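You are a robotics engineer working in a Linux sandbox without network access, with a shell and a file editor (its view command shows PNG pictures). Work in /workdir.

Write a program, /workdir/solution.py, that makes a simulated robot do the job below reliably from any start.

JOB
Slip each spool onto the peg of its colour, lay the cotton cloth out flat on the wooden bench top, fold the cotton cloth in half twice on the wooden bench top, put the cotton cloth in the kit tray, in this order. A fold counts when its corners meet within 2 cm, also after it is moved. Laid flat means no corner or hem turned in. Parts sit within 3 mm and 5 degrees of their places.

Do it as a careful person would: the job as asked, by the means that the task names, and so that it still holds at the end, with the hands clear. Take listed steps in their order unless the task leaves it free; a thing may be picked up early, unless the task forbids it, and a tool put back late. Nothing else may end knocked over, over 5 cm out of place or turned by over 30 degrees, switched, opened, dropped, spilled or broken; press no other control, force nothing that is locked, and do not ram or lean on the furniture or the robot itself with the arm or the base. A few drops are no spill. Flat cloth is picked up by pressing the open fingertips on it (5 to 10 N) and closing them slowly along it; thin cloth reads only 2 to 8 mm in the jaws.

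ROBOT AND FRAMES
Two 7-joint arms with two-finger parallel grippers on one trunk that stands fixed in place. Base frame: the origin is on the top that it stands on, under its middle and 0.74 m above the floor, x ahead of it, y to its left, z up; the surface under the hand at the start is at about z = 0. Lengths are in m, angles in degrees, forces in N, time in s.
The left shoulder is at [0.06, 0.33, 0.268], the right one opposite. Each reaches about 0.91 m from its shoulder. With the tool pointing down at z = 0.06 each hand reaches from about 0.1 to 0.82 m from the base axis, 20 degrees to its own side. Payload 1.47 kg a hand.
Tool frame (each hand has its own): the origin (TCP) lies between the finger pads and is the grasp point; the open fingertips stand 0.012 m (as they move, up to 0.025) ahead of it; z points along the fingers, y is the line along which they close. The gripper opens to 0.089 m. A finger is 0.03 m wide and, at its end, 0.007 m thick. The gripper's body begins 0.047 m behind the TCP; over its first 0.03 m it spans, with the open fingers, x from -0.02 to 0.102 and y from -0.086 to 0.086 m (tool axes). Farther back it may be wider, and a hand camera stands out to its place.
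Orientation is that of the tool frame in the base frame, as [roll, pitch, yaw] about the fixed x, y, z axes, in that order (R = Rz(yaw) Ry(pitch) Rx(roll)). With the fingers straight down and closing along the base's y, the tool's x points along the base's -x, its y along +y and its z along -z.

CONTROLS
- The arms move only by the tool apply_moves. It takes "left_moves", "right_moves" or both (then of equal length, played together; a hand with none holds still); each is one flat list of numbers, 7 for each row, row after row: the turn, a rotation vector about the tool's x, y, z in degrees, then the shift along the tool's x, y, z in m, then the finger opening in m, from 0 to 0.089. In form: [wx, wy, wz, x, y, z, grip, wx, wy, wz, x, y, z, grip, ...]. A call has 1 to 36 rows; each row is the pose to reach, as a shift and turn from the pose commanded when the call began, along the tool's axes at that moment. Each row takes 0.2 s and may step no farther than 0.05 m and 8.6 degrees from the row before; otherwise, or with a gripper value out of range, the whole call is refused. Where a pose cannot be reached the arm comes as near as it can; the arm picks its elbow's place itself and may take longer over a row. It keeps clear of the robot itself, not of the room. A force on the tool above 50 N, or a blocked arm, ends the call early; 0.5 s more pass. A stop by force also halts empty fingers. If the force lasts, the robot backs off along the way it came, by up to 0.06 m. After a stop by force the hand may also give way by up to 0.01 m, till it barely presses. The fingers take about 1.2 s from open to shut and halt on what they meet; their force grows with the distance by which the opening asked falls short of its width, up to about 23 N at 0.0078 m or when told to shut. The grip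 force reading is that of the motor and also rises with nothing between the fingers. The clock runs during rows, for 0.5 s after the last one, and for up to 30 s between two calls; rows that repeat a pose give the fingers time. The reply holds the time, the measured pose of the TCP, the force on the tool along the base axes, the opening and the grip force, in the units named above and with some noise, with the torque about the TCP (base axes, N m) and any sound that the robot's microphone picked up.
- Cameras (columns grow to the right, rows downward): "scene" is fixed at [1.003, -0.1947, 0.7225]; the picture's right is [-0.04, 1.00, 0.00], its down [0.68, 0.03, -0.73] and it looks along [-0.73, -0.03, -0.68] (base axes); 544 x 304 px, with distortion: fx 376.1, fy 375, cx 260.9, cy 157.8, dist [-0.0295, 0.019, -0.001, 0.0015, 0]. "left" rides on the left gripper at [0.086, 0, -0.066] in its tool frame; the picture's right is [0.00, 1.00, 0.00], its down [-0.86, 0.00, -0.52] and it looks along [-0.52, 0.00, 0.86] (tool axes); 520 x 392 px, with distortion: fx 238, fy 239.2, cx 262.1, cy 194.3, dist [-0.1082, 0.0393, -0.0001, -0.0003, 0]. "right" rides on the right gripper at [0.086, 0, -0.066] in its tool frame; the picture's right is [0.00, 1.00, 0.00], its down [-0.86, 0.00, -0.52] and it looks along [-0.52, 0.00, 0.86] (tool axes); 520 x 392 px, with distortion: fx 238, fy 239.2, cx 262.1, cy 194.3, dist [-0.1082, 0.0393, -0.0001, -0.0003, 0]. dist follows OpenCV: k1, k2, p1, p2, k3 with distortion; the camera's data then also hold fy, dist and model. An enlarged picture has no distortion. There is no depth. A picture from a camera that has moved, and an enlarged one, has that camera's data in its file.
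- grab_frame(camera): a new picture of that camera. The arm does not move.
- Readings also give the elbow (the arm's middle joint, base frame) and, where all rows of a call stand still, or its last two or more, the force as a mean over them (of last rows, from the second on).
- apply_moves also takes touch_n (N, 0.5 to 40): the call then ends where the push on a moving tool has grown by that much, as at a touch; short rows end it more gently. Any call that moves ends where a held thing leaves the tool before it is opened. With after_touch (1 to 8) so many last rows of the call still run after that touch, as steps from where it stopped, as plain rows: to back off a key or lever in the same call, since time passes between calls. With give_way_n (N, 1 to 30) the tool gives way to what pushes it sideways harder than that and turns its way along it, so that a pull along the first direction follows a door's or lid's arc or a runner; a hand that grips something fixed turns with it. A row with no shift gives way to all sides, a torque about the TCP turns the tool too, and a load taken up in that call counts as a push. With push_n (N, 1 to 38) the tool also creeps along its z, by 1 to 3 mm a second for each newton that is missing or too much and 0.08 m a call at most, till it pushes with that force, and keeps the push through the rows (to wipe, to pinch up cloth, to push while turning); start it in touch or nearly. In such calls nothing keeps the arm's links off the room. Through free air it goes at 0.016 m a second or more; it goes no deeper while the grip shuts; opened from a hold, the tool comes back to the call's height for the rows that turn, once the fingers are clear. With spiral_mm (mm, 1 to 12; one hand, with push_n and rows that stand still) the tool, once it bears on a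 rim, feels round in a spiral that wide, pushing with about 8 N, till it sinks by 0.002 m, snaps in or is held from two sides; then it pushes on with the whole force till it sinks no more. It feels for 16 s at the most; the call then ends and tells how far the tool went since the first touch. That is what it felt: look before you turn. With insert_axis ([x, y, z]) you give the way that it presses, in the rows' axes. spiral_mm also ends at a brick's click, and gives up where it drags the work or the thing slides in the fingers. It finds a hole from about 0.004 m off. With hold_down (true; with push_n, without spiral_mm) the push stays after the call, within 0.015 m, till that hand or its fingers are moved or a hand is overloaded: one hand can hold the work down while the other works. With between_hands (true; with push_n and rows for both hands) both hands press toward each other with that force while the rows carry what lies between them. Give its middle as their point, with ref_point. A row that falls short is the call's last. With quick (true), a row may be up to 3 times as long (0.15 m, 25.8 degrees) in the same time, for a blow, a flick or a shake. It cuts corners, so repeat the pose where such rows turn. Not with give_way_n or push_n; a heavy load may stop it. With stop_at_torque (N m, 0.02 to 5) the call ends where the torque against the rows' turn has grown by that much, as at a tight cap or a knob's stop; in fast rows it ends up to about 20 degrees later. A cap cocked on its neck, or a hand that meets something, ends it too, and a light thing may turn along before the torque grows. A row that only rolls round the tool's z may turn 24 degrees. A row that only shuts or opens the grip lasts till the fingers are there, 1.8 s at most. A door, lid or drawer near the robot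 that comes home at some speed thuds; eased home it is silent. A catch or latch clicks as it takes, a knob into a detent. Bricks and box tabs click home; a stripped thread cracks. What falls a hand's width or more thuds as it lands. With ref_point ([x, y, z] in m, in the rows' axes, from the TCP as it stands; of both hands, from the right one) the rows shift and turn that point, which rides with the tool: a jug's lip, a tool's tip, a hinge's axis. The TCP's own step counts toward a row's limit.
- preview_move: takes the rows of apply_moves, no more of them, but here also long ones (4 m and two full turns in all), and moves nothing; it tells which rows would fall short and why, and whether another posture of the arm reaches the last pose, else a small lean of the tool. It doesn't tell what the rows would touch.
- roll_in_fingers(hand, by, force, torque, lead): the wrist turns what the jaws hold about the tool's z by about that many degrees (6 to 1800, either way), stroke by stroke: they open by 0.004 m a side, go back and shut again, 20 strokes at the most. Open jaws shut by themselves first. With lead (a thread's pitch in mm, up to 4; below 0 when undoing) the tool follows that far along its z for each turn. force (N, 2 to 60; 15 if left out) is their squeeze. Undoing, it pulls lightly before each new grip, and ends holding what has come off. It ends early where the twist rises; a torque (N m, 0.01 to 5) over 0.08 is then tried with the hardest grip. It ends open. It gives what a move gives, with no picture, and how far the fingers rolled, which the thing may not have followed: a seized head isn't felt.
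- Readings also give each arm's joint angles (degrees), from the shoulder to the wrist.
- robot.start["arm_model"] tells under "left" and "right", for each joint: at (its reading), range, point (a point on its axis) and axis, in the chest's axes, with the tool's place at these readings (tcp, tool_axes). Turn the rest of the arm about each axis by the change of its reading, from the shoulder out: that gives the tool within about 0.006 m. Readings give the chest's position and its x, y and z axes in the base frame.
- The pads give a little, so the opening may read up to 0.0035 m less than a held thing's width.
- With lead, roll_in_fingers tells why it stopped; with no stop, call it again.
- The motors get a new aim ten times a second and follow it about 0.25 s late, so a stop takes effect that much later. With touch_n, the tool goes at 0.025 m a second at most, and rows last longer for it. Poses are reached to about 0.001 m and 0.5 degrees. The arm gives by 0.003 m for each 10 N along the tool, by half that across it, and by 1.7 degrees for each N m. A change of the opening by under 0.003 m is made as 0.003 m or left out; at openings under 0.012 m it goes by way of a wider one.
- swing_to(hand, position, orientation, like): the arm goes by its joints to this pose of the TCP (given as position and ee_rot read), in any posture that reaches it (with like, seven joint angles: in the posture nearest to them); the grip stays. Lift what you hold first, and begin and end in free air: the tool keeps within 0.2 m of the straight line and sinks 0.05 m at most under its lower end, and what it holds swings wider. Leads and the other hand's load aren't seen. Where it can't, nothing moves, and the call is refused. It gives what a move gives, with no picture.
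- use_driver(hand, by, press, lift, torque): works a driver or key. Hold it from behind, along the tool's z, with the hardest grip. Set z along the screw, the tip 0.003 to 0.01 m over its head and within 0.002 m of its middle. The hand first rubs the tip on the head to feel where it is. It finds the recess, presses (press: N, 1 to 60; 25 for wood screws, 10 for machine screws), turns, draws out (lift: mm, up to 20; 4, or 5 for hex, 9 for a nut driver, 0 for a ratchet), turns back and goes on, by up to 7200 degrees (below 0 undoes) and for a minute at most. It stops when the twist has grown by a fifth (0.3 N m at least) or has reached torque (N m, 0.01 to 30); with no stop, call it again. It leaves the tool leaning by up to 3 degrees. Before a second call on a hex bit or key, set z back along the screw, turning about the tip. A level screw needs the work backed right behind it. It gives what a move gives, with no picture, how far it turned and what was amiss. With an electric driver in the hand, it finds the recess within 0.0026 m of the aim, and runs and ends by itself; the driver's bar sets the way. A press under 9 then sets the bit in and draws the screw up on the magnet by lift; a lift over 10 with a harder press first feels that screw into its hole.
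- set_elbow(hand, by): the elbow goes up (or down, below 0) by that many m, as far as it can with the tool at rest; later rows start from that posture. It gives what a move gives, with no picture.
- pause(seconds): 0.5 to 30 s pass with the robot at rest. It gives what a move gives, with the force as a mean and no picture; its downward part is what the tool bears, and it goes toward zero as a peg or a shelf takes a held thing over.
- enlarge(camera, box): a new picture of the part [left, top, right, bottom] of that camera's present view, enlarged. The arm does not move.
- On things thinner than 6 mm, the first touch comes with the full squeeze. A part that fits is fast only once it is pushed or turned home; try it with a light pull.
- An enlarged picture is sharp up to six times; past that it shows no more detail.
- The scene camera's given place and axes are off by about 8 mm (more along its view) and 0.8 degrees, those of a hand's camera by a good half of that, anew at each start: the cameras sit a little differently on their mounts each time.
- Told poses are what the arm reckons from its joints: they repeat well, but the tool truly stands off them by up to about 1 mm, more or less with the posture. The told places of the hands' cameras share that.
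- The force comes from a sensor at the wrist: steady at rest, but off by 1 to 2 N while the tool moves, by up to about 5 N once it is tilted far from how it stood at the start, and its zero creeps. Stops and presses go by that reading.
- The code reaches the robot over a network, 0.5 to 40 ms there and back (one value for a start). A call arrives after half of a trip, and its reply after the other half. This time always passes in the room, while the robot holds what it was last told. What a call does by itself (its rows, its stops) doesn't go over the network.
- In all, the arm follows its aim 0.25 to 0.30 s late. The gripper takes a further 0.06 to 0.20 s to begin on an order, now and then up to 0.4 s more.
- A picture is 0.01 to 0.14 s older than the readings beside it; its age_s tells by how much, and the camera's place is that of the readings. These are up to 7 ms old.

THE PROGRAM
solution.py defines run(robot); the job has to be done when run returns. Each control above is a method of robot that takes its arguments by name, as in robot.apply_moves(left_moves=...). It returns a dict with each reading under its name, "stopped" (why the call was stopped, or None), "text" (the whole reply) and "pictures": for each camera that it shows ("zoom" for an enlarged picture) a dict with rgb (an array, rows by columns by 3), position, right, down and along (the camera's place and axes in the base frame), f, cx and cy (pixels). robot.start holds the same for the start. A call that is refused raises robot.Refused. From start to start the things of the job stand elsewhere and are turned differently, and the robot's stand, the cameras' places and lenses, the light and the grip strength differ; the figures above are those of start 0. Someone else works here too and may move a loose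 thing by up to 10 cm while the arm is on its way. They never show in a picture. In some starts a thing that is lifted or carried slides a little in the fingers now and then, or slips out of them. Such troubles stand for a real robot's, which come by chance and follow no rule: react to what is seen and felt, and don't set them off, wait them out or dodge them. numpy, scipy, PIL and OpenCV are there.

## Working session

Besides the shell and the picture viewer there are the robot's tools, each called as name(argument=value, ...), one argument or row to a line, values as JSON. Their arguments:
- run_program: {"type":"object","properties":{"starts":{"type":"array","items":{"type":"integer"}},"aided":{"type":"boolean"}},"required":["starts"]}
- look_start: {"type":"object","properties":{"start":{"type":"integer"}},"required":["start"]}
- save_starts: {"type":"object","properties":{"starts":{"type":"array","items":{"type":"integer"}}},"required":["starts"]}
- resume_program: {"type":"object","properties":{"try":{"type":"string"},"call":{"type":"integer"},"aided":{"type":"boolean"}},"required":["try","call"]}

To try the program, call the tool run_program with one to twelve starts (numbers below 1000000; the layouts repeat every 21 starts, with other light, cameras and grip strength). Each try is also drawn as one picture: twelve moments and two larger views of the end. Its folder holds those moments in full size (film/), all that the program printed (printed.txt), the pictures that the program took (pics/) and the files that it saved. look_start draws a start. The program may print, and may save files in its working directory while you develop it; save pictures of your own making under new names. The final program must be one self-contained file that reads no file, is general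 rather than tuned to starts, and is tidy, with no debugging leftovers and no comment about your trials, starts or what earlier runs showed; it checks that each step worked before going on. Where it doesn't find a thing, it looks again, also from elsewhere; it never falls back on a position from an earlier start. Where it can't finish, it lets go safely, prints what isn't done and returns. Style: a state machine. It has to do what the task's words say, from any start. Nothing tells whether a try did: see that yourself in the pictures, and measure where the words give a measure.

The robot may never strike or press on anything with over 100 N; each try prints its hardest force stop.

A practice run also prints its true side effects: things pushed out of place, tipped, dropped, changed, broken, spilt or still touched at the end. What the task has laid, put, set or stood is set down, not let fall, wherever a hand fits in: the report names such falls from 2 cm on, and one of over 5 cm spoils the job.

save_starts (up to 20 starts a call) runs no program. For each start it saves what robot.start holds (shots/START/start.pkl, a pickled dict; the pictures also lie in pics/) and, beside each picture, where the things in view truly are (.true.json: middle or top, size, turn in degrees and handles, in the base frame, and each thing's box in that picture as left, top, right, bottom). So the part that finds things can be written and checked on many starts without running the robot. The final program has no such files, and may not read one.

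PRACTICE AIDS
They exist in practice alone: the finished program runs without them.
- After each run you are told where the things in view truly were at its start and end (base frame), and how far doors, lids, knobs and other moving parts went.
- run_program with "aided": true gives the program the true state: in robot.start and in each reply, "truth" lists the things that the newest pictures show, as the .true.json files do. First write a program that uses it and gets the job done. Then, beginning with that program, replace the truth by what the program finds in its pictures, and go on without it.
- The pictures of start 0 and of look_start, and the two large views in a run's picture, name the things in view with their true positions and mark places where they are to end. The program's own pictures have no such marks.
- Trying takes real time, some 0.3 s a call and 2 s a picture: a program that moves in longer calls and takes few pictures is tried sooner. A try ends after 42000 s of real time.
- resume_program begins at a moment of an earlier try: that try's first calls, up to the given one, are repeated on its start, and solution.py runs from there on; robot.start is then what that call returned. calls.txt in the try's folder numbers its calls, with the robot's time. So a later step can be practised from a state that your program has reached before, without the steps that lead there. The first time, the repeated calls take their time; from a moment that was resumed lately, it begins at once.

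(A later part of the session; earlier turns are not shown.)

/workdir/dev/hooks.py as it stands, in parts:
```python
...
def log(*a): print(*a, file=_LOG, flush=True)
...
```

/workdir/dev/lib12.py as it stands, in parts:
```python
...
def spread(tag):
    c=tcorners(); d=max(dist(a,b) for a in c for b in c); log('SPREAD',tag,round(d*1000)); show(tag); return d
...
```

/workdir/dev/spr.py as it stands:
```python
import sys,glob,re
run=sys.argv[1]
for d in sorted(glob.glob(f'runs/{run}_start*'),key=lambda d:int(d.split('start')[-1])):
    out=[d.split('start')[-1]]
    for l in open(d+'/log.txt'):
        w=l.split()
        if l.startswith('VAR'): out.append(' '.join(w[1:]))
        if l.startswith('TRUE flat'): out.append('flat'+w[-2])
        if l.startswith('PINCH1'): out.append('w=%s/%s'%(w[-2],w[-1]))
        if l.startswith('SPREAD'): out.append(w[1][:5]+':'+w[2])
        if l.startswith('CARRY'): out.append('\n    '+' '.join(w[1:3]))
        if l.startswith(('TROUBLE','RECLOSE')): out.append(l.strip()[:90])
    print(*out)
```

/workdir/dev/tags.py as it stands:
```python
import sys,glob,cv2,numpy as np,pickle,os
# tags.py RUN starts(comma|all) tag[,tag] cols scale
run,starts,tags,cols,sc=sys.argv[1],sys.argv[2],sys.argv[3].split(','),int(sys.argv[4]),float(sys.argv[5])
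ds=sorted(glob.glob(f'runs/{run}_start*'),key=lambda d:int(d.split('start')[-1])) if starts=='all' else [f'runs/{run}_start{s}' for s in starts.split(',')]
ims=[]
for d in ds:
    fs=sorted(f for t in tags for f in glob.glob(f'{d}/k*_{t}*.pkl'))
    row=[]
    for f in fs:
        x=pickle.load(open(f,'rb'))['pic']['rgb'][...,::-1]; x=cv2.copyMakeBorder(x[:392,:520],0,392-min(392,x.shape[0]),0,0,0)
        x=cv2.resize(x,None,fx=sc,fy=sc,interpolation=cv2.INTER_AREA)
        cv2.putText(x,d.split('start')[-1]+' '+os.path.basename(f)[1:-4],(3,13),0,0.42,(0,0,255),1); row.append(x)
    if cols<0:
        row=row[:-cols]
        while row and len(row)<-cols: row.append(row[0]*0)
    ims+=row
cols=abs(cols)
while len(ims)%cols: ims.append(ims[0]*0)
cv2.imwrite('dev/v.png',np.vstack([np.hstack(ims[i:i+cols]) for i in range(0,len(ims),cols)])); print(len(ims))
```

run_program(
  starts=[20,41,62,83,104,125,146,167,188,209,230,251],
  aided=true,
)

```text
start 20: the program ran to its end; ended at 191 s after 73 calls; force stops 0; side effects: none; picture: runs/021_start20/film.png
truly, at the start (base frame, m): twine spool middle [0.507, 0.232, 0.027], turned 170.0 degrees; twine spool middle [0.514, 0.332, 0.027], turned 170.0 degrees; twine spool middle [0.38, 0.264, 0.027], turned 170.0 degrees; twine spool middle [0.422, 0.358, 0.027], turned 170.0 degrees; cotton cloth middle [0.284, -0.3, 0.026], its own corners [[0.187, -0.368, 0.001], [0.284, -0.344, 0.02], [0.389, -0.386, 0.002], [0.233, -0.181, 0.001]], 28% lying open; wooden bench top top [0.218, 0.18, 0.0], turned 90.0 degrees; kit tray top [0.458, 0.3, 0.006], turned -10.0 degrees; kit tray middle [0.463, 0.331, 0.025], turned -10.0 degrees
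truly, at the end (base frame, m): twine spool middle [0.573, 0.44, 0.027], turned 171.0 degrees; twine spool middle [0.514, 0.451, 0.027], turned 170.0 degrees; twine spool middle [0.454, 0.46, 0.027], turned 170.0 degrees; twine spool middle [0.396, 0.471, 0.027], turned 168.0 degrees; cotton cloth middle [0.471, 0.294, 0.012], its own corners [[0.354, 0.234, 0.007], [0.382, 0.237, 0.015], [0.466, 0.173, 0.02], [0.456, 0.175, 0.022]], 30% lying open; wooden bench top top [0.218, 0.18, 0.0], turned 90.0 degrees; kit tray top [0.458, 0.299, 0.006], turned -10.0 degrees; kit tray middle [0.463, 0.33, 0.025], turned -10.0 degrees

start 41: the program ran to its end; ended at 197 s after 74 calls; force stops 0; side effects: none; picture: runs/021_start41/film.png
truly, at the start (base frame, m): twine spool middle [0.507, 0.232, 0.027], turned 170.0 degrees; twine spool middle [0.514, 0.332, 0.027], turned 170.0 degrees; twine spool middle [0.38, 0.264, 0.027], turned 170.0 degrees; twine spool middle [0.422, 0.358, 0.027], turned 170.0 degrees; cotton cloth middle [0.284, -0.3, 0.026], its own corners [[0.187, -0.368, 0.001], [0.284, -0.344, 0.02], [0.389, -0.386, 0.002], [0.233, -0.181, 0.001]], 28% lying open; wooden bench top top [0.218, 0.18, 0.0], turned 90.0 degrees; kit tray top [0.458, 0.3, 0.006], turned -10.0 degrees; kit tray middle [0.463, 0.331, 0.025], turned -10.0 degrees
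truly, at the end (base frame, m): twine spool middle [0.573, 0.441, 0.027], turned 169.0 degrees; twine spool middle [0.513, 0.451, 0.027], turned 170.0 degrees; twine spool middle [0.454, 0.46, 0.027], turned 170.0 degrees; twine spool middle [0.395, 0.471, 0.027], turned 170.0 degrees; cotton cloth middle [0.471, 0.291, 0.013], its own corners [[0.354, 0.241, 0.007], [0.371, 0.242, 0.016], [0.444, 0.177, 0.021], [0.445, 0.177, 0.018]], 28% lying open; wooden bench top top [0.218, 0.18, 0.0], turned 90.0 degrees; kit tray top [0.457, 0.3, 0.006], turned -10.0 degrees; kit tray middle [0.463, 0.331, 0.025], turned -10.0 degrees

start 62: the program ran to its end; ended at 194 s after 73 calls; force stops 0; side effects: none; picture: runs/021_start62/film.png
truly, at the start (base frame, m): twine spool middle [0.507, 0.232, 0.027], turned 170.0 degrees; twine spool middle [0.514, 0.332, 0.027], turned 170.0 degrees; twine spool middle [0.38, 0.264, 0.027], turned 170.0 degrees; twine spool middle [0.422, 0.358, 0.027], turned 170.0 degrees; cotton cloth middle [0.284, -0.3, 0.026], its own corners [[0.187, -0.368, 0.001], [0.284, -0.344, 0.02], [0.389, -0.386, 0.002], [0.233, -0.181, 0.001]], 28% lying open; wooden bench top top [0.218, 0.18, 0.0], turned 90.0 degrees; kit tray top [0.458, 0.3, 0.006], turned -10.0 degrees; kit tray middle [0.463, 0.331, 0.025], turned -10.0 degrees
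truly, at the end (base frame, m): twine spool middle [0.574, 0.44, 0.027], turned 166.0 degrees; twine spool middle [0.514, 0.45, 0.027], turned 165.0 degrees; twine spool middle [0.455, 0.46, 0.027], turned 169.0 degrees; twine spool middle [0.396, 0.471, 0.027], turned 169.0 degrees; cotton cloth middle [0.465, -0.041, 0.009], its own corners [[0.47, -0.059, 0.003], [0.473, -0.151, 0.009], [0.495, -0.148, 0.001], [0.473, -0.066, 0.001]], 24% lying open; wooden bench top top [0.218, 0.18, 0.0], turned 90.0 degrees; kit tray top [0.458, 0.299, 0.006], turned -10.0 degrees; kit tray middle [0.463, 0.33, 0.025], turned -10.0 degrees

start 83: the program ran to its end; ended at 190 s after 73 calls; force stops 0; side effects: none; picture: runs/021_start83/film.png
truly, at the start (base frame, m): twine spool middle [0.507, 0.232, 0.027], turned 170.0 degrees; twine spool middle [0.514, 0.332, 0.027], turned 170.0 degrees; twine spool middle [0.38, 0.264, 0.027], turned 170.0 degrees; twine spool middle [0.422, 0.358, 0.027], turned 170.0 degrees; cotton cloth middle [0.284, -0.3, 0.026], its own corners [[0.187, -0.368, 0.001], [0.284, -0.344, 0.02], [0.389, -0.386, 0.002], [0.233, -0.181, 0.001]], 28% lying open; wooden bench top top [0.218, 0.18, 0.0], turned 90.0 degrees; kit tray top [0.458, 0.3, 0.006], turned -10.0 degrees; kit tray middle [0.463, 0.331, 0.025], turned -10.0 degrees
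truly, at the end (base frame, m): twine spool middle [0.575, 0.443, 0.027], turned 169.0 degrees; twine spool middle [0.515, 0.452, 0.027], turned 170.0 degrees; twine spool middle [0.457, 0.464, 0.027], turned 170.0 degrees; twine spool middle [0.398, 0.475, 0.027], turned 169.0 degrees; cotton cloth middle [0.458, 0.283, 0.012], its own corners [[0.346, 0.237, 0.007], [0.339, 0.233, 0.018], [0.384, 0.167, 0.025], [0.517, 0.166, 0.028]], 34% lying open; wooden bench top top [0.218, 0.18, 0.0], turned 90.0 degrees; kit tray top [0.458, 0.302, 0.006], turned -10.0 degrees; kit tray middle [0.464, 0.333, 0.025], turned -10.0 degrees

start 104: the program ran to its end; ended at 196 s after 72 calls; force stops 0; side effects: none; picture: runs/021_start104/film.png
truly, at the start (base frame, m): twine spool middle [0.507, 0.232, 0.027], turned 170.0 degrees; twine spool middle [0.514, 0.332, 0.027], turned 170.0 degrees; twine spool middle [0.38, 0.264, 0.027], turned 170.0 degrees; twine spool middle [0.422, 0.358, 0.027], turned 170.0 degrees; cotton cloth middle [0.284, -0.3, 0.026], its own corners [[0.187, -0.368, 0.001], [0.284, -0.344, 0.02], [0.389, -0.386, 0.002], [0.233, -0.181, 0.001]], 28% lying open; wooden bench top top [0.218, 0.18, 0.0], turned 90.0 degrees; kit tray top [0.458, 0.3, 0.006], turned -10.0 degrees; kit tray middle [0.463, 0.331, 0.025], turned -10.0 degrees
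truly, at the end (base frame, m): twine spool middle [0.573, 0.443, 0.027], turned 170.0 degrees; twine spool middle [0.514, 0.453, 0.027], turned 170.0 degrees; twine spool middle [0.454, 0.463, 0.027], turned 170.0 degrees; twine spool middle [0.394, 0.472, 0.027], turned 168.0 degrees; cotton cloth middle [0.459, 0.266, 0.013], its own corners [[0.343, 0.221, 0.007], [0.341, 0.218, 0.016], [0.488, 0.128, 0.007], [0.461, 0.147, 0.007]], 32% lying open; wooden bench top top [0.218, 0.18, 0.0], turned 90.0 degrees; kit tray top [0.457, 0.301, 0.006], turned -10.0 degrees; kit tray middle [0.462, 0.332, 0.025], turned -10.0 degrees

start 125: the program ran to its end; ended at 215 s after 81 calls; force stops 0; side effects: none; picture: runs/021_start125/film.png
truly, at the start (base frame, m): twine spool middle [0.507, 0.232, 0.027], turned 170.0 degrees; twine spool middle [0.514, 0.332, 0.027], turned 170.0 degrees; twine spool middle [0.38, 0.264, 0.027], turned 170.0 degrees; twine spool middle [0.422, 0.358, 0.027], turned 170.0 degrees; cotton cloth middle [0.284, -0.3, 0.026], its own corners [[0.187, -0.368, 0.001], [0.284, -0.344, 0.02], [0.389, -0.386, 0.002], [0.233, -0.181, 0.001]], 28% lying open; wooden bench top top [0.218, 0.18, 0.0], turned 90.0 degrees; kit tray top [0.458, 0.3, 0.006], turned -10.0 degrees; kit tray middle [0.463, 0.331, 0.025], turned -10.0 degrees
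truly, at the end (base frame, m): twine spool middle [0.573, 0.441, 0.027], turned 170.0 degrees; twine spool middle [0.514, 0.451, 0.027], turned 170.0 degrees; twine spool middle [0.453, 0.461, 0.027], turned 170.0 degrees; twine spool middle [0.395, 0.47, 0.027], turned 170.0 degrees; cotton cloth middle [0.463, 0.295, 0.011], its own corners [[0.352, 0.234, 0.007], [0.389, 0.222, 0.02], [0.392, 0.204, 0.01], [0.381, 0.204, 0.007]], 28% lying open; wooden bench top top [0.218, 0.18, 0.0], turned 90.0 degrees; kit tray top [0.458, 0.299, 0.006], turned -9.0 degrees; kit tray middle [0.463, 0.33, 0.025], turned -9.0 degrees

start 146: the program ran to its end; ended at 205 s after 67 calls; force stops 0; side effects: none; picture: runs/021_start146/film.png
truly, at the start (base frame, m): twine spool middle [0.507, 0.232, 0.027], turned 170.0 degrees; twine spool middle [0.514, 0.332, 0.027], turned 170.0 degrees; twine spool middle [0.38, 0.264, 0.027], turned 170.0 degrees; twine spool middle [0.422, 0.358, 0.027], turned 170.0 degrees; cotton cloth middle [0.284, -0.3, 0.026], its own corners [[0.187, -0.368, 0.001], [0.284, -0.344, 0.02], [0.389, -0.386, 0.002], [0.233, -0.181, 0.001]], 28% lying open; wooden bench top top [0.218, 0.18, 0.0], turned 90.0 degrees; kit tray top [0.458, 0.3, 0.006], turned -10.0 degrees; kit tray middle [0.463, 0.331, 0.025], turned -10.0 degrees
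truly, at the end (base frame, m): twine spool middle [0.577, 0.443, 0.027], turned 166.0 degrees; twine spool middle [0.518, 0.453, 0.027], turned 170.0 degrees; twine spool middle [0.459, 0.462, 0.027], turned 169.0 degrees; twine spool middle [0.4, 0.473, 0.027], turned 167.0 degrees; cotton cloth middle [0.456, 0.321, 0.009], its own corners [[0.378, 0.248, 0.007], [0.357, 0.249, 0.016], [0.365, 0.231, 0.013], [0.403, 0.23, 0.007]], 28% lying open; wooden bench top top [0.218, 0.18, 0.0], turned 90.0 degrees; kit tray top [0.461, 0.302, 0.006], turned -10.0 degrees; kit tray middle [0.467, 0.333, 0.025], turned -10.0 degrees

start 167: the program ran to its end; ended at 166 s after 57 calls; force stops 0; side effects: none; picture: runs/021_start167/film.png
truly, at the start (base frame, m): twine spool middle [0.507, 0.232, 0.027], turned 170.0 degrees; twine spool middle [0.514, 0.332, 0.027], turned 170.0 degrees; twine spool middle [0.38, 0.264, 0.027], turned 170.0 degrees; twine spool middle [0.422, 0.358, 0.027], turned 170.0 degrees; cotton cloth middle [0.284, -0.3, 0.026], its own corners [[0.187, -0.368, 0.001], [0.284, -0.344, 0.02], [0.389, -0.386, 0.002], [0.233, -0.181, 0.001]], 28% lying open; wooden bench top top [0.218, 0.18, 0.0], turned 90.0 degrees; kit tray top [0.458, 0.3, 0.006], turned -10.0 degrees; kit tray middle [0.463, 0.331, 0.025], turned -10.0 degrees
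truly, at the end (base frame, m): twine spool middle [0.578, 0.441, 0.027], turned 169.0 degrees; twine spool middle [0.518, 0.453, 0.027], turned 169.0 degrees; twine spool middle [0.46, 0.463, 0.027], turned 167.0 degrees; twine spool middle [0.4, 0.474, 0.027], turned 167.0 degrees; cotton cloth middle [0.448, 0.334, 0.009], its own corners [[0.355, 0.277, 0.007], [0.354, 0.261, 0.019], [0.353, 0.245, 0.007], [0.359, 0.268, 0.007]], 27% lying open; wooden bench top top [0.218, 0.18, 0.0], turned 90.0 degrees; kit tray top [0.46, 0.302, 0.006], turned -10.0 degrees; kit tray middle [0.466, 0.333, 0.025], turned -10.0 degrees

start 188: the program ran to its end; ended at 170 s after 59 calls; force stops 0; side effects: none; picture: runs/021_start188/film.png
truly, at the start (base frame, m): twine spool middle [0.507, 0.232, 0.027], turned 170.0 degrees; twine spool middle [0.514, 0.332, 0.027], turned 170.0 degrees; twine spool middle [0.38, 0.264, 0.027], turned 170.0 degrees; twine spool middle [0.422, 0.358, 0.027], turned 170.0 degrees; cotton cloth middle [0.284, -0.3, 0.026], its own corners [[0.187, -0.368, 0.001], [0.284, -0.344, 0.02], [0.389, -0.386, 0.002], [0.233, -0.181, 0.001]], 28% lying open; wooden bench top top [0.218, 0.18, 0.0], turned 90.0 degrees; kit tray top [0.458, 0.3, 0.006], turned -10.0 degrees; kit tray middle [0.463, 0.331, 0.025], turned -10.0 degrees
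truly, at the end (base frame, m): twine spool middle [0.575, 0.443, 0.027], turned 169.0 degrees; twine spool middle [0.516, 0.452, 0.027], turned 169.0 degrees; twine spool middle [0.458, 0.464, 0.027], turned 167.0 degrees; twine spool middle [0.398, 0.475, 0.027], turned 169.0 degrees; cotton cloth middle [0.449, 0.328, 0.01], its own corners [[0.362, 0.26, 0.007], [0.354, 0.261, 0.019], [0.357, 0.235, 0.01], [0.371, 0.248, 0.008]], 27% lying open; wooden bench top top [0.218, 0.18, 0.0], turned 90.0 degrees; kit tray top [0.458, 0.302, 0.006], turned -10.0 degrees; kit tray middle [0.464, 0.333, 0.025], turned -10.0 degrees

start 209: the program ran to its end; ended at 166 s after 59 calls; force stops 0; side effects: none; picture: runs/021_start209/film.png
truly, at the start (base frame, m): twine spool middle [0.507, 0.232, 0.027], turned 170.0 degrees; twine spool middle [0.514, 0.332, 0.027], turned 170.0 degrees; twine spool middle [0.38, 0.264, 0.027], turned 170.0 degrees; twine spool middle [0.422, 0.358, 0.027], turned 170.0 degrees; cotton cloth middle [0.284, -0.3, 0.026], its own corners [[0.187, -0.368, 0.001], [0.284, -0.344, 0.02], [0.389, -0.386, 0.002], [0.233, -0.181, 0.001]], 28% lying open; wooden bench top top [0.218, 0.18, 0.0], turned 90.0 degrees; kit tray top [0.458, 0.3, 0.006], turned -10.0 degrees; kit tray middle [0.463, 0.331, 0.025], turned -10.0 degrees
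truly, at the end (base frame, m): twine spool middle [0.574, 0.444, 0.027], turned 168.0 degrees; twine spool middle [0.516, 0.455, 0.027], turned 170.0 degrees; twine spool middle [0.456, 0.465, 0.027], turned 170.0 degrees; twine spool middle [0.396, 0.475, 0.027], turned 168.0 degrees; cotton cloth middle [0.446, 0.339, 0.01], its own corners [[0.352, 0.277, 0.007], [0.35, 0.274, 0.02], [0.347, 0.265, 0.012], [0.355, 0.272, 0.007]], 26% lying open; wooden bench top top [0.218, 0.18, 0.0], turned 90.0 degrees; kit tray top [0.459, 0.304, 0.006], turned -10.0 degrees; kit tray middle [0.464, 0.335, 0.025], turned -10.0 degrees

start 230: the program ran to its end; ended at 170 s after 60 calls; force stops 0; side effects: none; picture: runs/021_start230/film.png
truly, at the start (base frame, m): twine spool middle [0.507, 0.232, 0.027], turned 170.0 degrees; twine spool middle [0.514, 0.332, 0.027], turned 170.0 degrees; twine spool middle [0.38, 0.264, 0.027], turned 170.0 degrees; twine spool middle [0.422, 0.358, 0.027], turned 170.0 degrees; cotton cloth middle [0.284, -0.3, 0.026], its own corners [[0.187, -0.368, 0.001], [0.284, -0.344, 0.02], [0.389, -0.386, 0.002], [0.233, -0.181, 0.001]], 28% lying open; wooden bench top top [0.218, 0.18, 0.0], turned 90.0 degrees; kit tray top [0.458, 0.3, 0.006], turned -10.0 degrees; kit tray middle [0.463, 0.331, 0.025], turned -10.0 degrees
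truly, at the end (base frame, m): twine spool middle [0.573, 0.445, 0.027], turned 170.0 degrees; twine spool middle [0.514, 0.455, 0.027], turned 170.0 degrees; twine spool middle [0.454, 0.464, 0.027], turned 170.0 degrees; twine spool middle [0.395, 0.474, 0.027], turned 168.0 degrees; cotton cloth middle [0.45, 0.335, 0.011], its own corners [[0.361, 0.269, 0.007], [0.355, 0.272, 0.02], [0.353, 0.253, 0.01], [0.364, 0.265, 0.007]], 27% lying open; wooden bench top top [0.218, 0.18, 0.0], turned 90.0 degrees; kit tray top [0.458, 0.303, 0.006], turned -9.0 degrees; kit tray middle [0.463, 0.334, 0.025], turned -9.0 degrees

start 251: the program ran to its end; ended at 205 s after 70 calls; force stops 0; side effects: none; picture: runs/021_start251/film.png
truly, at the start (base frame, m): twine spool middle [0.507, 0.232, 0.027], turned 170.0 degrees; twine spool middle [0.514, 0.332, 0.027], turned 170.0 degrees; twine spool middle [0.38, 0.264, 0.027], turned 170.0 degrees; twine spool middle [0.422, 0.358, 0.027], turned 170.0 degrees; cotton cloth middle [0.284, -0.3, 0.026], its own corners [[0.187, -0.368, 0.001], [0.284, -0.344, 0.02], [0.389, -0.386, 0.002], [0.233, -0.181, 0.001]], 28% lying open; kit tray top [0.458, 0.3, 0.006], turned -10.0 degrees; kit tray middle [0.463, 0.331, 0.025], turned -10.0 degrees
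truly, at the end (base frame, m): twine spool middle [0.575, 0.446, 0.027], turned 169.0 degrees; twine spool middle [0.515, 0.456, 0.027], turned 171.0 degrees; twine spool middle [0.455, 0.465, 0.027], turned 170.0 degrees; twine spool middle [0.397, 0.474, 0.027], turned 169.0 degrees; cotton cloth middle [0.455, 0.336, 0.012], its own corners [[0.356, 0.274, 0.007], [0.401, 0.238, 0.017], [0.41, 0.222, 0.008], [0.361, 0.269, 0.007]], 26% lying open; wooden bench top top [0.218, 0.18, 0.0], turned 90.0 degrees; kit tray top [0.461, 0.304, 0.006], turned -9.0 degrees; kit tray middle [0.465, 0.335, 0.025], turned -9.0 degrees
```

```bash
cd /workdir; python3 dev/spr.py 021; for s in 20 41 62 83 104 125 146 167 188 209 230 251; do echo $s $(grep -hE "^(TENT|SKIM)" runs/021_start$s/log.txt | sed 's/\.0,/,/g; s/\.0\]/]/g' | tr '\n' ' '); done; grep -h "^SPOOL " runs/021_start*/log.txt | awk '{print $2,$4,$8,$18,$19}' | sort | tr '\n' ';'; grep -h WHY runs/021*/log.txt | cut -c1-150
```

```text
20 flat0.99 fold1:15 A 0.025 0.045 w=0.0044/8.2 w=0.0024/3.1 down:84 fold2:84 
    0.05 0.085 w=0.002/27.7 lifte:104 mid:128 down:128 carri:128
41 flat0.98 fold1:14 A 0.035 0.045 w=0.0041/10.0 w=0.0024/7.6 down:108 fold2:107 
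    0.062 0.085 w=0.0041/27.8 lifte:107 mid:116 down:112 carri:112
62 flat0.99 fold1:16 A 0.045 0.045 w=0.0053/6.8 w=0.0/22.8 down:92 fold2:92 
    0.05 0.085 w=0.0/22.0 lifte:92 mid:92 down:92 carri:92
83 flat1.0 fold1:17 A 0.025 0.055 w=0.0023/27.3 w=0.0023/4.5 down:195 fold2:196 
    0.062 0.085 w=0.0016/26.9 lifte:193 mid:194 down:189 carri:190
104 flat1.0 fold1:15 A 0.035 0.055 w=0.0021/28.1 w=0.0024/6.3 down:181 fold2:181 
    0.05 0.085 w=0.0018/27.9 lifte:184 mid:178 down:174 carri:173
125 flat0.95 fold1:9 A 0.045 0.055 w=0.0035/6.7 w=0.0/21.9 down:67 fold2:67 
    0.062 0.085 w=0.0077/23.4 lifte:67 mid:70 down:51 carri:50
146 flat0.98 fold1:11 B 0.0 0.074 w=0.004/7.5 w=0.0032/6.1 down:50 
    0 0.07 rel:49 mid:49 down:50 carri:51
167 flat0.98 fold1:15 B 0.0 0.074 w=0.0036/22.3 w=0.0031/22.2 down:31 
    0 0.12 rel:31 mid:32 down:31 carri:32
188 flat0.99 fold1:14 B 0.0 0.074 w=0.0031/5.4 w=0.0043/21.8 down:29 
    0 0.17 rel:27 mid:30 down:28 carri:28
209 flat0.96 fold1:9 B 0.0 0.074 w=0.0032/6.8 w=0.0052/16.4 down:16 
    25 0.07 rel:17 mid:13 down:14 carri:14
230 flat0.96 fold1:10 B 0.0 0.074 w=0.0029/27.8 w=0.0032/27.6 down:18 
    25 0.12 rel:18 mid:21 down:22 carri:22
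251 flat1.0 fold1:7 B 0.0 0.074 w=0.0033/26.9 w=0.0036/5.9 down:36 
    25 0.17 rel:35 mid:59 down:76 carri:75
20 TENT [-3, 5, 6, -3] [14, 11, 9, 14] 0.011 SKIM [-18, 11, 3, -5] [5, 8, 13, 12] 0.034
41 TENT [-2, 5, 5, -2] [24, 21, 20, 24] 0.012 SKIM [-13, 15, 6, -4] [4, 8, 12, 9] 0.032
62 TENT [-2, 4, 4, -2] [34, 30, 29, 33] 0.012 SKIM [5, 0, -0, 5] [21, 22, 23, 21] 0.026
83 TENT [-2, 5, 5, -2] [15, 11, 9, 15] 0.01 SKIM [-19, 12, 1, -8] [22, 3, 8, 25] 0.033
104 TENT [-2, 5, 5, -3] [25, 20, 19, 25] 0.01 SKIM [-18, 9, -1, -11] [11, 20, 26, 13] 0.027
125 TENT [-4, 2, 3, -3] [33, 37, 36, 33] 0.01 SKIM [-2, -1, -1, -0] [24, 19, 20, 23] 0.031
146 SKIM [-39, 36, 23, -25] [-4, -2, 3, 7] 0.039
167 SKIM [-36, 33, 30, -35] [-3, -4, -4, -3] 0.043
188 SKIM [-37, 34, 28, -31] [-3, -1, -1, -0] 0.033
209 SKIM [-34, 48, 50, -33] [-3, -12, -18, -3] 0.035
230 SKIM [-37, 46, 45, -35] [-5, -20, -25, -3] 0.045
251 SKIM [-38, 36, 27, -33] [-1, 1, 5, 2] 0.045
0 0.0 0.0512  ;0 0.0 0.0517  ;0 0.0 0.0517  ;0 0.0 0.0519  ;0 0.0 0.052  ;0 0.0 0.052  ;0 0.0 0.0523  ;0 0.0 0.0917  ;0 0.0 0.0919  ;0 0.0 0.0924  ;0 0.0 0.0942  ;0 0.0 0.0948  ;1 1.0 0.0514  ;1 1.0 0.0515  ;1 1.0 0.0518  ;1 1.0 0.052  ;1 1.0 0.0521  ;1 1.0 0.0524  ;1 1.0 0.0525  ;1 1.0 0.0525  ;1 1.0 0.0526  ;1 1.0 0.0529  ;1 1.0 0.0921  ;1 1.0 0.0928  ;2 2.0 0.0515  ;2 2.0 0.0518  ;2 2.0 0.0518  ;2 2.0 0.0521  ;2 2.0 0.0521  ;2 2.0 0.0524  ;2 2.0 0.0524  ;2 2.0 0.089  ;2 2.0 0.0922  ;2 2.0 0.095  ;2 2.0 0.095  ;2 2.0 0.0951 bout the;3 3.0 0.0523  ;3 3.0 0.0932  ;3 3.0 0.0937  ;3 3.0 0.0937  ;3 3.0 0.0942  ;3 3.0 0.0951  ;3 3.0 0.0953  ;3 3.0 0.0959 the tool's;3 3.0 0.0961  ;3 3.0 0.0963 e tool's;3 3.0 0.0963 he tool's;3 3.0 0.0971 about the;
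```

```bash
cd /workdir; python3 dev/tags.py 021 all tent,fold2,fold3 6 0.42
```

```text
24
```

View /workdir/dev/v.png

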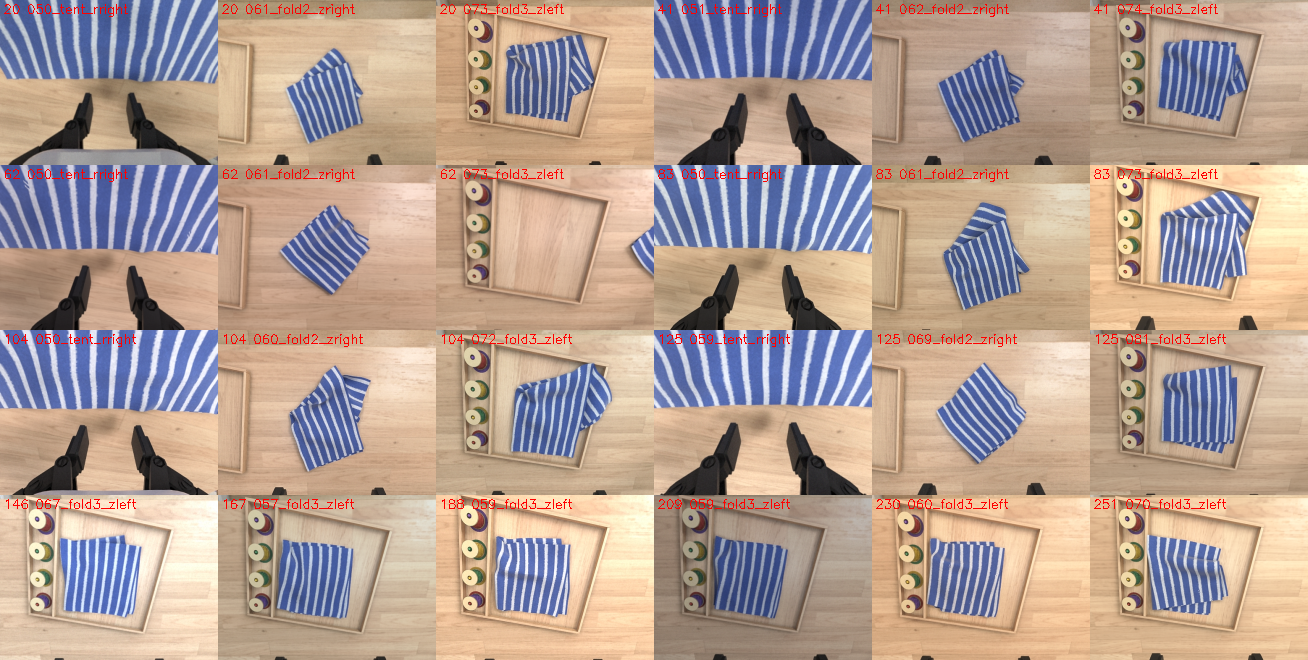

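```bash
cd /workdir
cat > dev/off.py <<'E'
import sys,glob,numpy as np
run=sys.argv[1]; tag=sys.argv[2]; nth=int(sys.argv[3]); a=np.radians(float(sys.argv[4]))
t=np.array([np.cos(a),np.sin(a)]); n=np.array([t[1],-t[0]])
for d in sorted(glob.glob(f'runs/{run}_start*'),key=lambda d:int(d.split('start')[-1])):
    L=[l.split() for l in open(d+'/log.txt') if l.startswith('TRUE '+tag+' ')]
    if len(L)<=max(nth,0): continue
    c=np.array([[float(x) for x in w.split(',')] for w in L[nth][4:8]]); r=c[:,:2]-c[3,:2]
    print(d.split('start')[-1],'order 1,2,3,0: t',(r@t)[[1,2,3,0]].round().astype(int),'n',(r@n)[[1,2,3,0]].round().astype(int),'z',c[[1,2,3,0],2].astype(int),'max',round(max(np.linalg.norm(p-q) for p in c for q in c)))
E
python3 dev/off.py 021 down 1 110 | tail -6; echo; python3 dev/off.py 017 down 1 110; echo; for s in 146 167 188 209 230 251; do grep -E "TRUE (flat|fold1)" runs/021_start$s/log.txt | cut -d' ' -f2,5-; done
```

```text
146 order 1,2,3,0: t [-219 -320    0  115] n [-404 -118    0 -284] z [1 6 1 1] max 466
167 order 1,2,3,0: t [ -3 -24   0   7] n [-4 -5  0 -5] z [14  1  1  1] max 31
188 order 1,2,3,0: t [ 12 -13   0  15] n [ -9  -8   0 -13] z [15  3  1  1] max 29
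209 order 1,2,3,0: t [-1 -6  0  6] n [ -4 -10   0  -2] z [14  7  1  1] max 16
230 order 1,2,3,0: t [  0 -12   0   5] n [ -9 -12   0  -5] z [16  5  1  1] max 18
251 order 1,2,3,0: t [-228 -337    0  105] n [-378  -90    0 -254] z [1 1 1 1] max 472

20 order 1,2,3,0: t [ -3 -23   0   1] n [ 0 -1  0 -5] z [14  2  1  1] max 24
41 order 1,2,3,0: t [  3 -34   0  11] n [ 1 25  0 -9] z [13  1  1  1] max 56
62 order 1,2,3,0: t [  4 -48   0   3] n [-90 -17   0 -76] z [11  1  1  1] max 91
83 order 1,2,3,0: t [-223 -329    0  112] n [-406 -120    0 -286] z [1 1 1 1] max 471
104 order 1,2,3,0: t [  2 -19   0   9] n [ 4  7  0 -7] z [14  4  1  1] max 32
125 order 1,2,3,0: t [26  1  0 29] n [-14  -7   0 -26] z [14  4  1  1] max 38
146 order 1,2,3,0: t [-17 -40   0  -5] n [-64 -63   0 -51] z [12  1  1  1] max 75
167 order 1,2,3,0: t [17 -5  0 26] n [-10  -7   0 -22] z [15  4  1  1] max 35
188 order 1,2,3,0: t [19  3  0  3] n [-31 -36   0  -2] z [9 3 1 1] max 38
209 order 1,2,3,0: t [22  5  0 26] n [-30 -33   0 -24] z [13  6  1  1] max 39
230 order 1,2,3,0: t [10 -1  0  4] n [-15   3   0  -3] z [12  1  1  1] max 23
251 order 1,2,3,0: t [  3 -16   0  16] n [ 3  6  0 -8] z [14  6  1  1] max 35

flat 211,104,1 215,-244,6 568,-245,6 568,98,1 0.98 0.018
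fold1 325,74,1 418,-267,10 422,-271,7 327,63,1 0.52 0.01
flat 270,110,1 288,-236,10 638,-233,1 625,121,1 0.98 0.01
fold1 326,66,1 423,-270,12 423,-281,2 327,61,1 0.52 0.012
flat 267,113,1 283,-233,10 634,-235,1 622,120,1 0.99 0.01
fold1 326,66,1 421,-272,12 420,-284,4 326,59,1 0.51 0.012
flat 270,107,1 293,-239,10 641,-223,-4 624,122,1 0.96 0.018
fold1 326,66,2 421,-270,11 422,-277,6 328,62,1 0.51 0.011
flat 268,106,1 290,-239,10 637,-223,-2 622,120,1 0.96 0.018
fold1 327,66,1 421,-271,13 424,-278,6 327,60,1 0.51 0.013
flat 167,62,1 224,-289,7 576,-234,1 516,114,1 1.0 0.007
fold1 325,78,2 415,-267,8 417,-271,4 327,71,1 0.52 0.008
```

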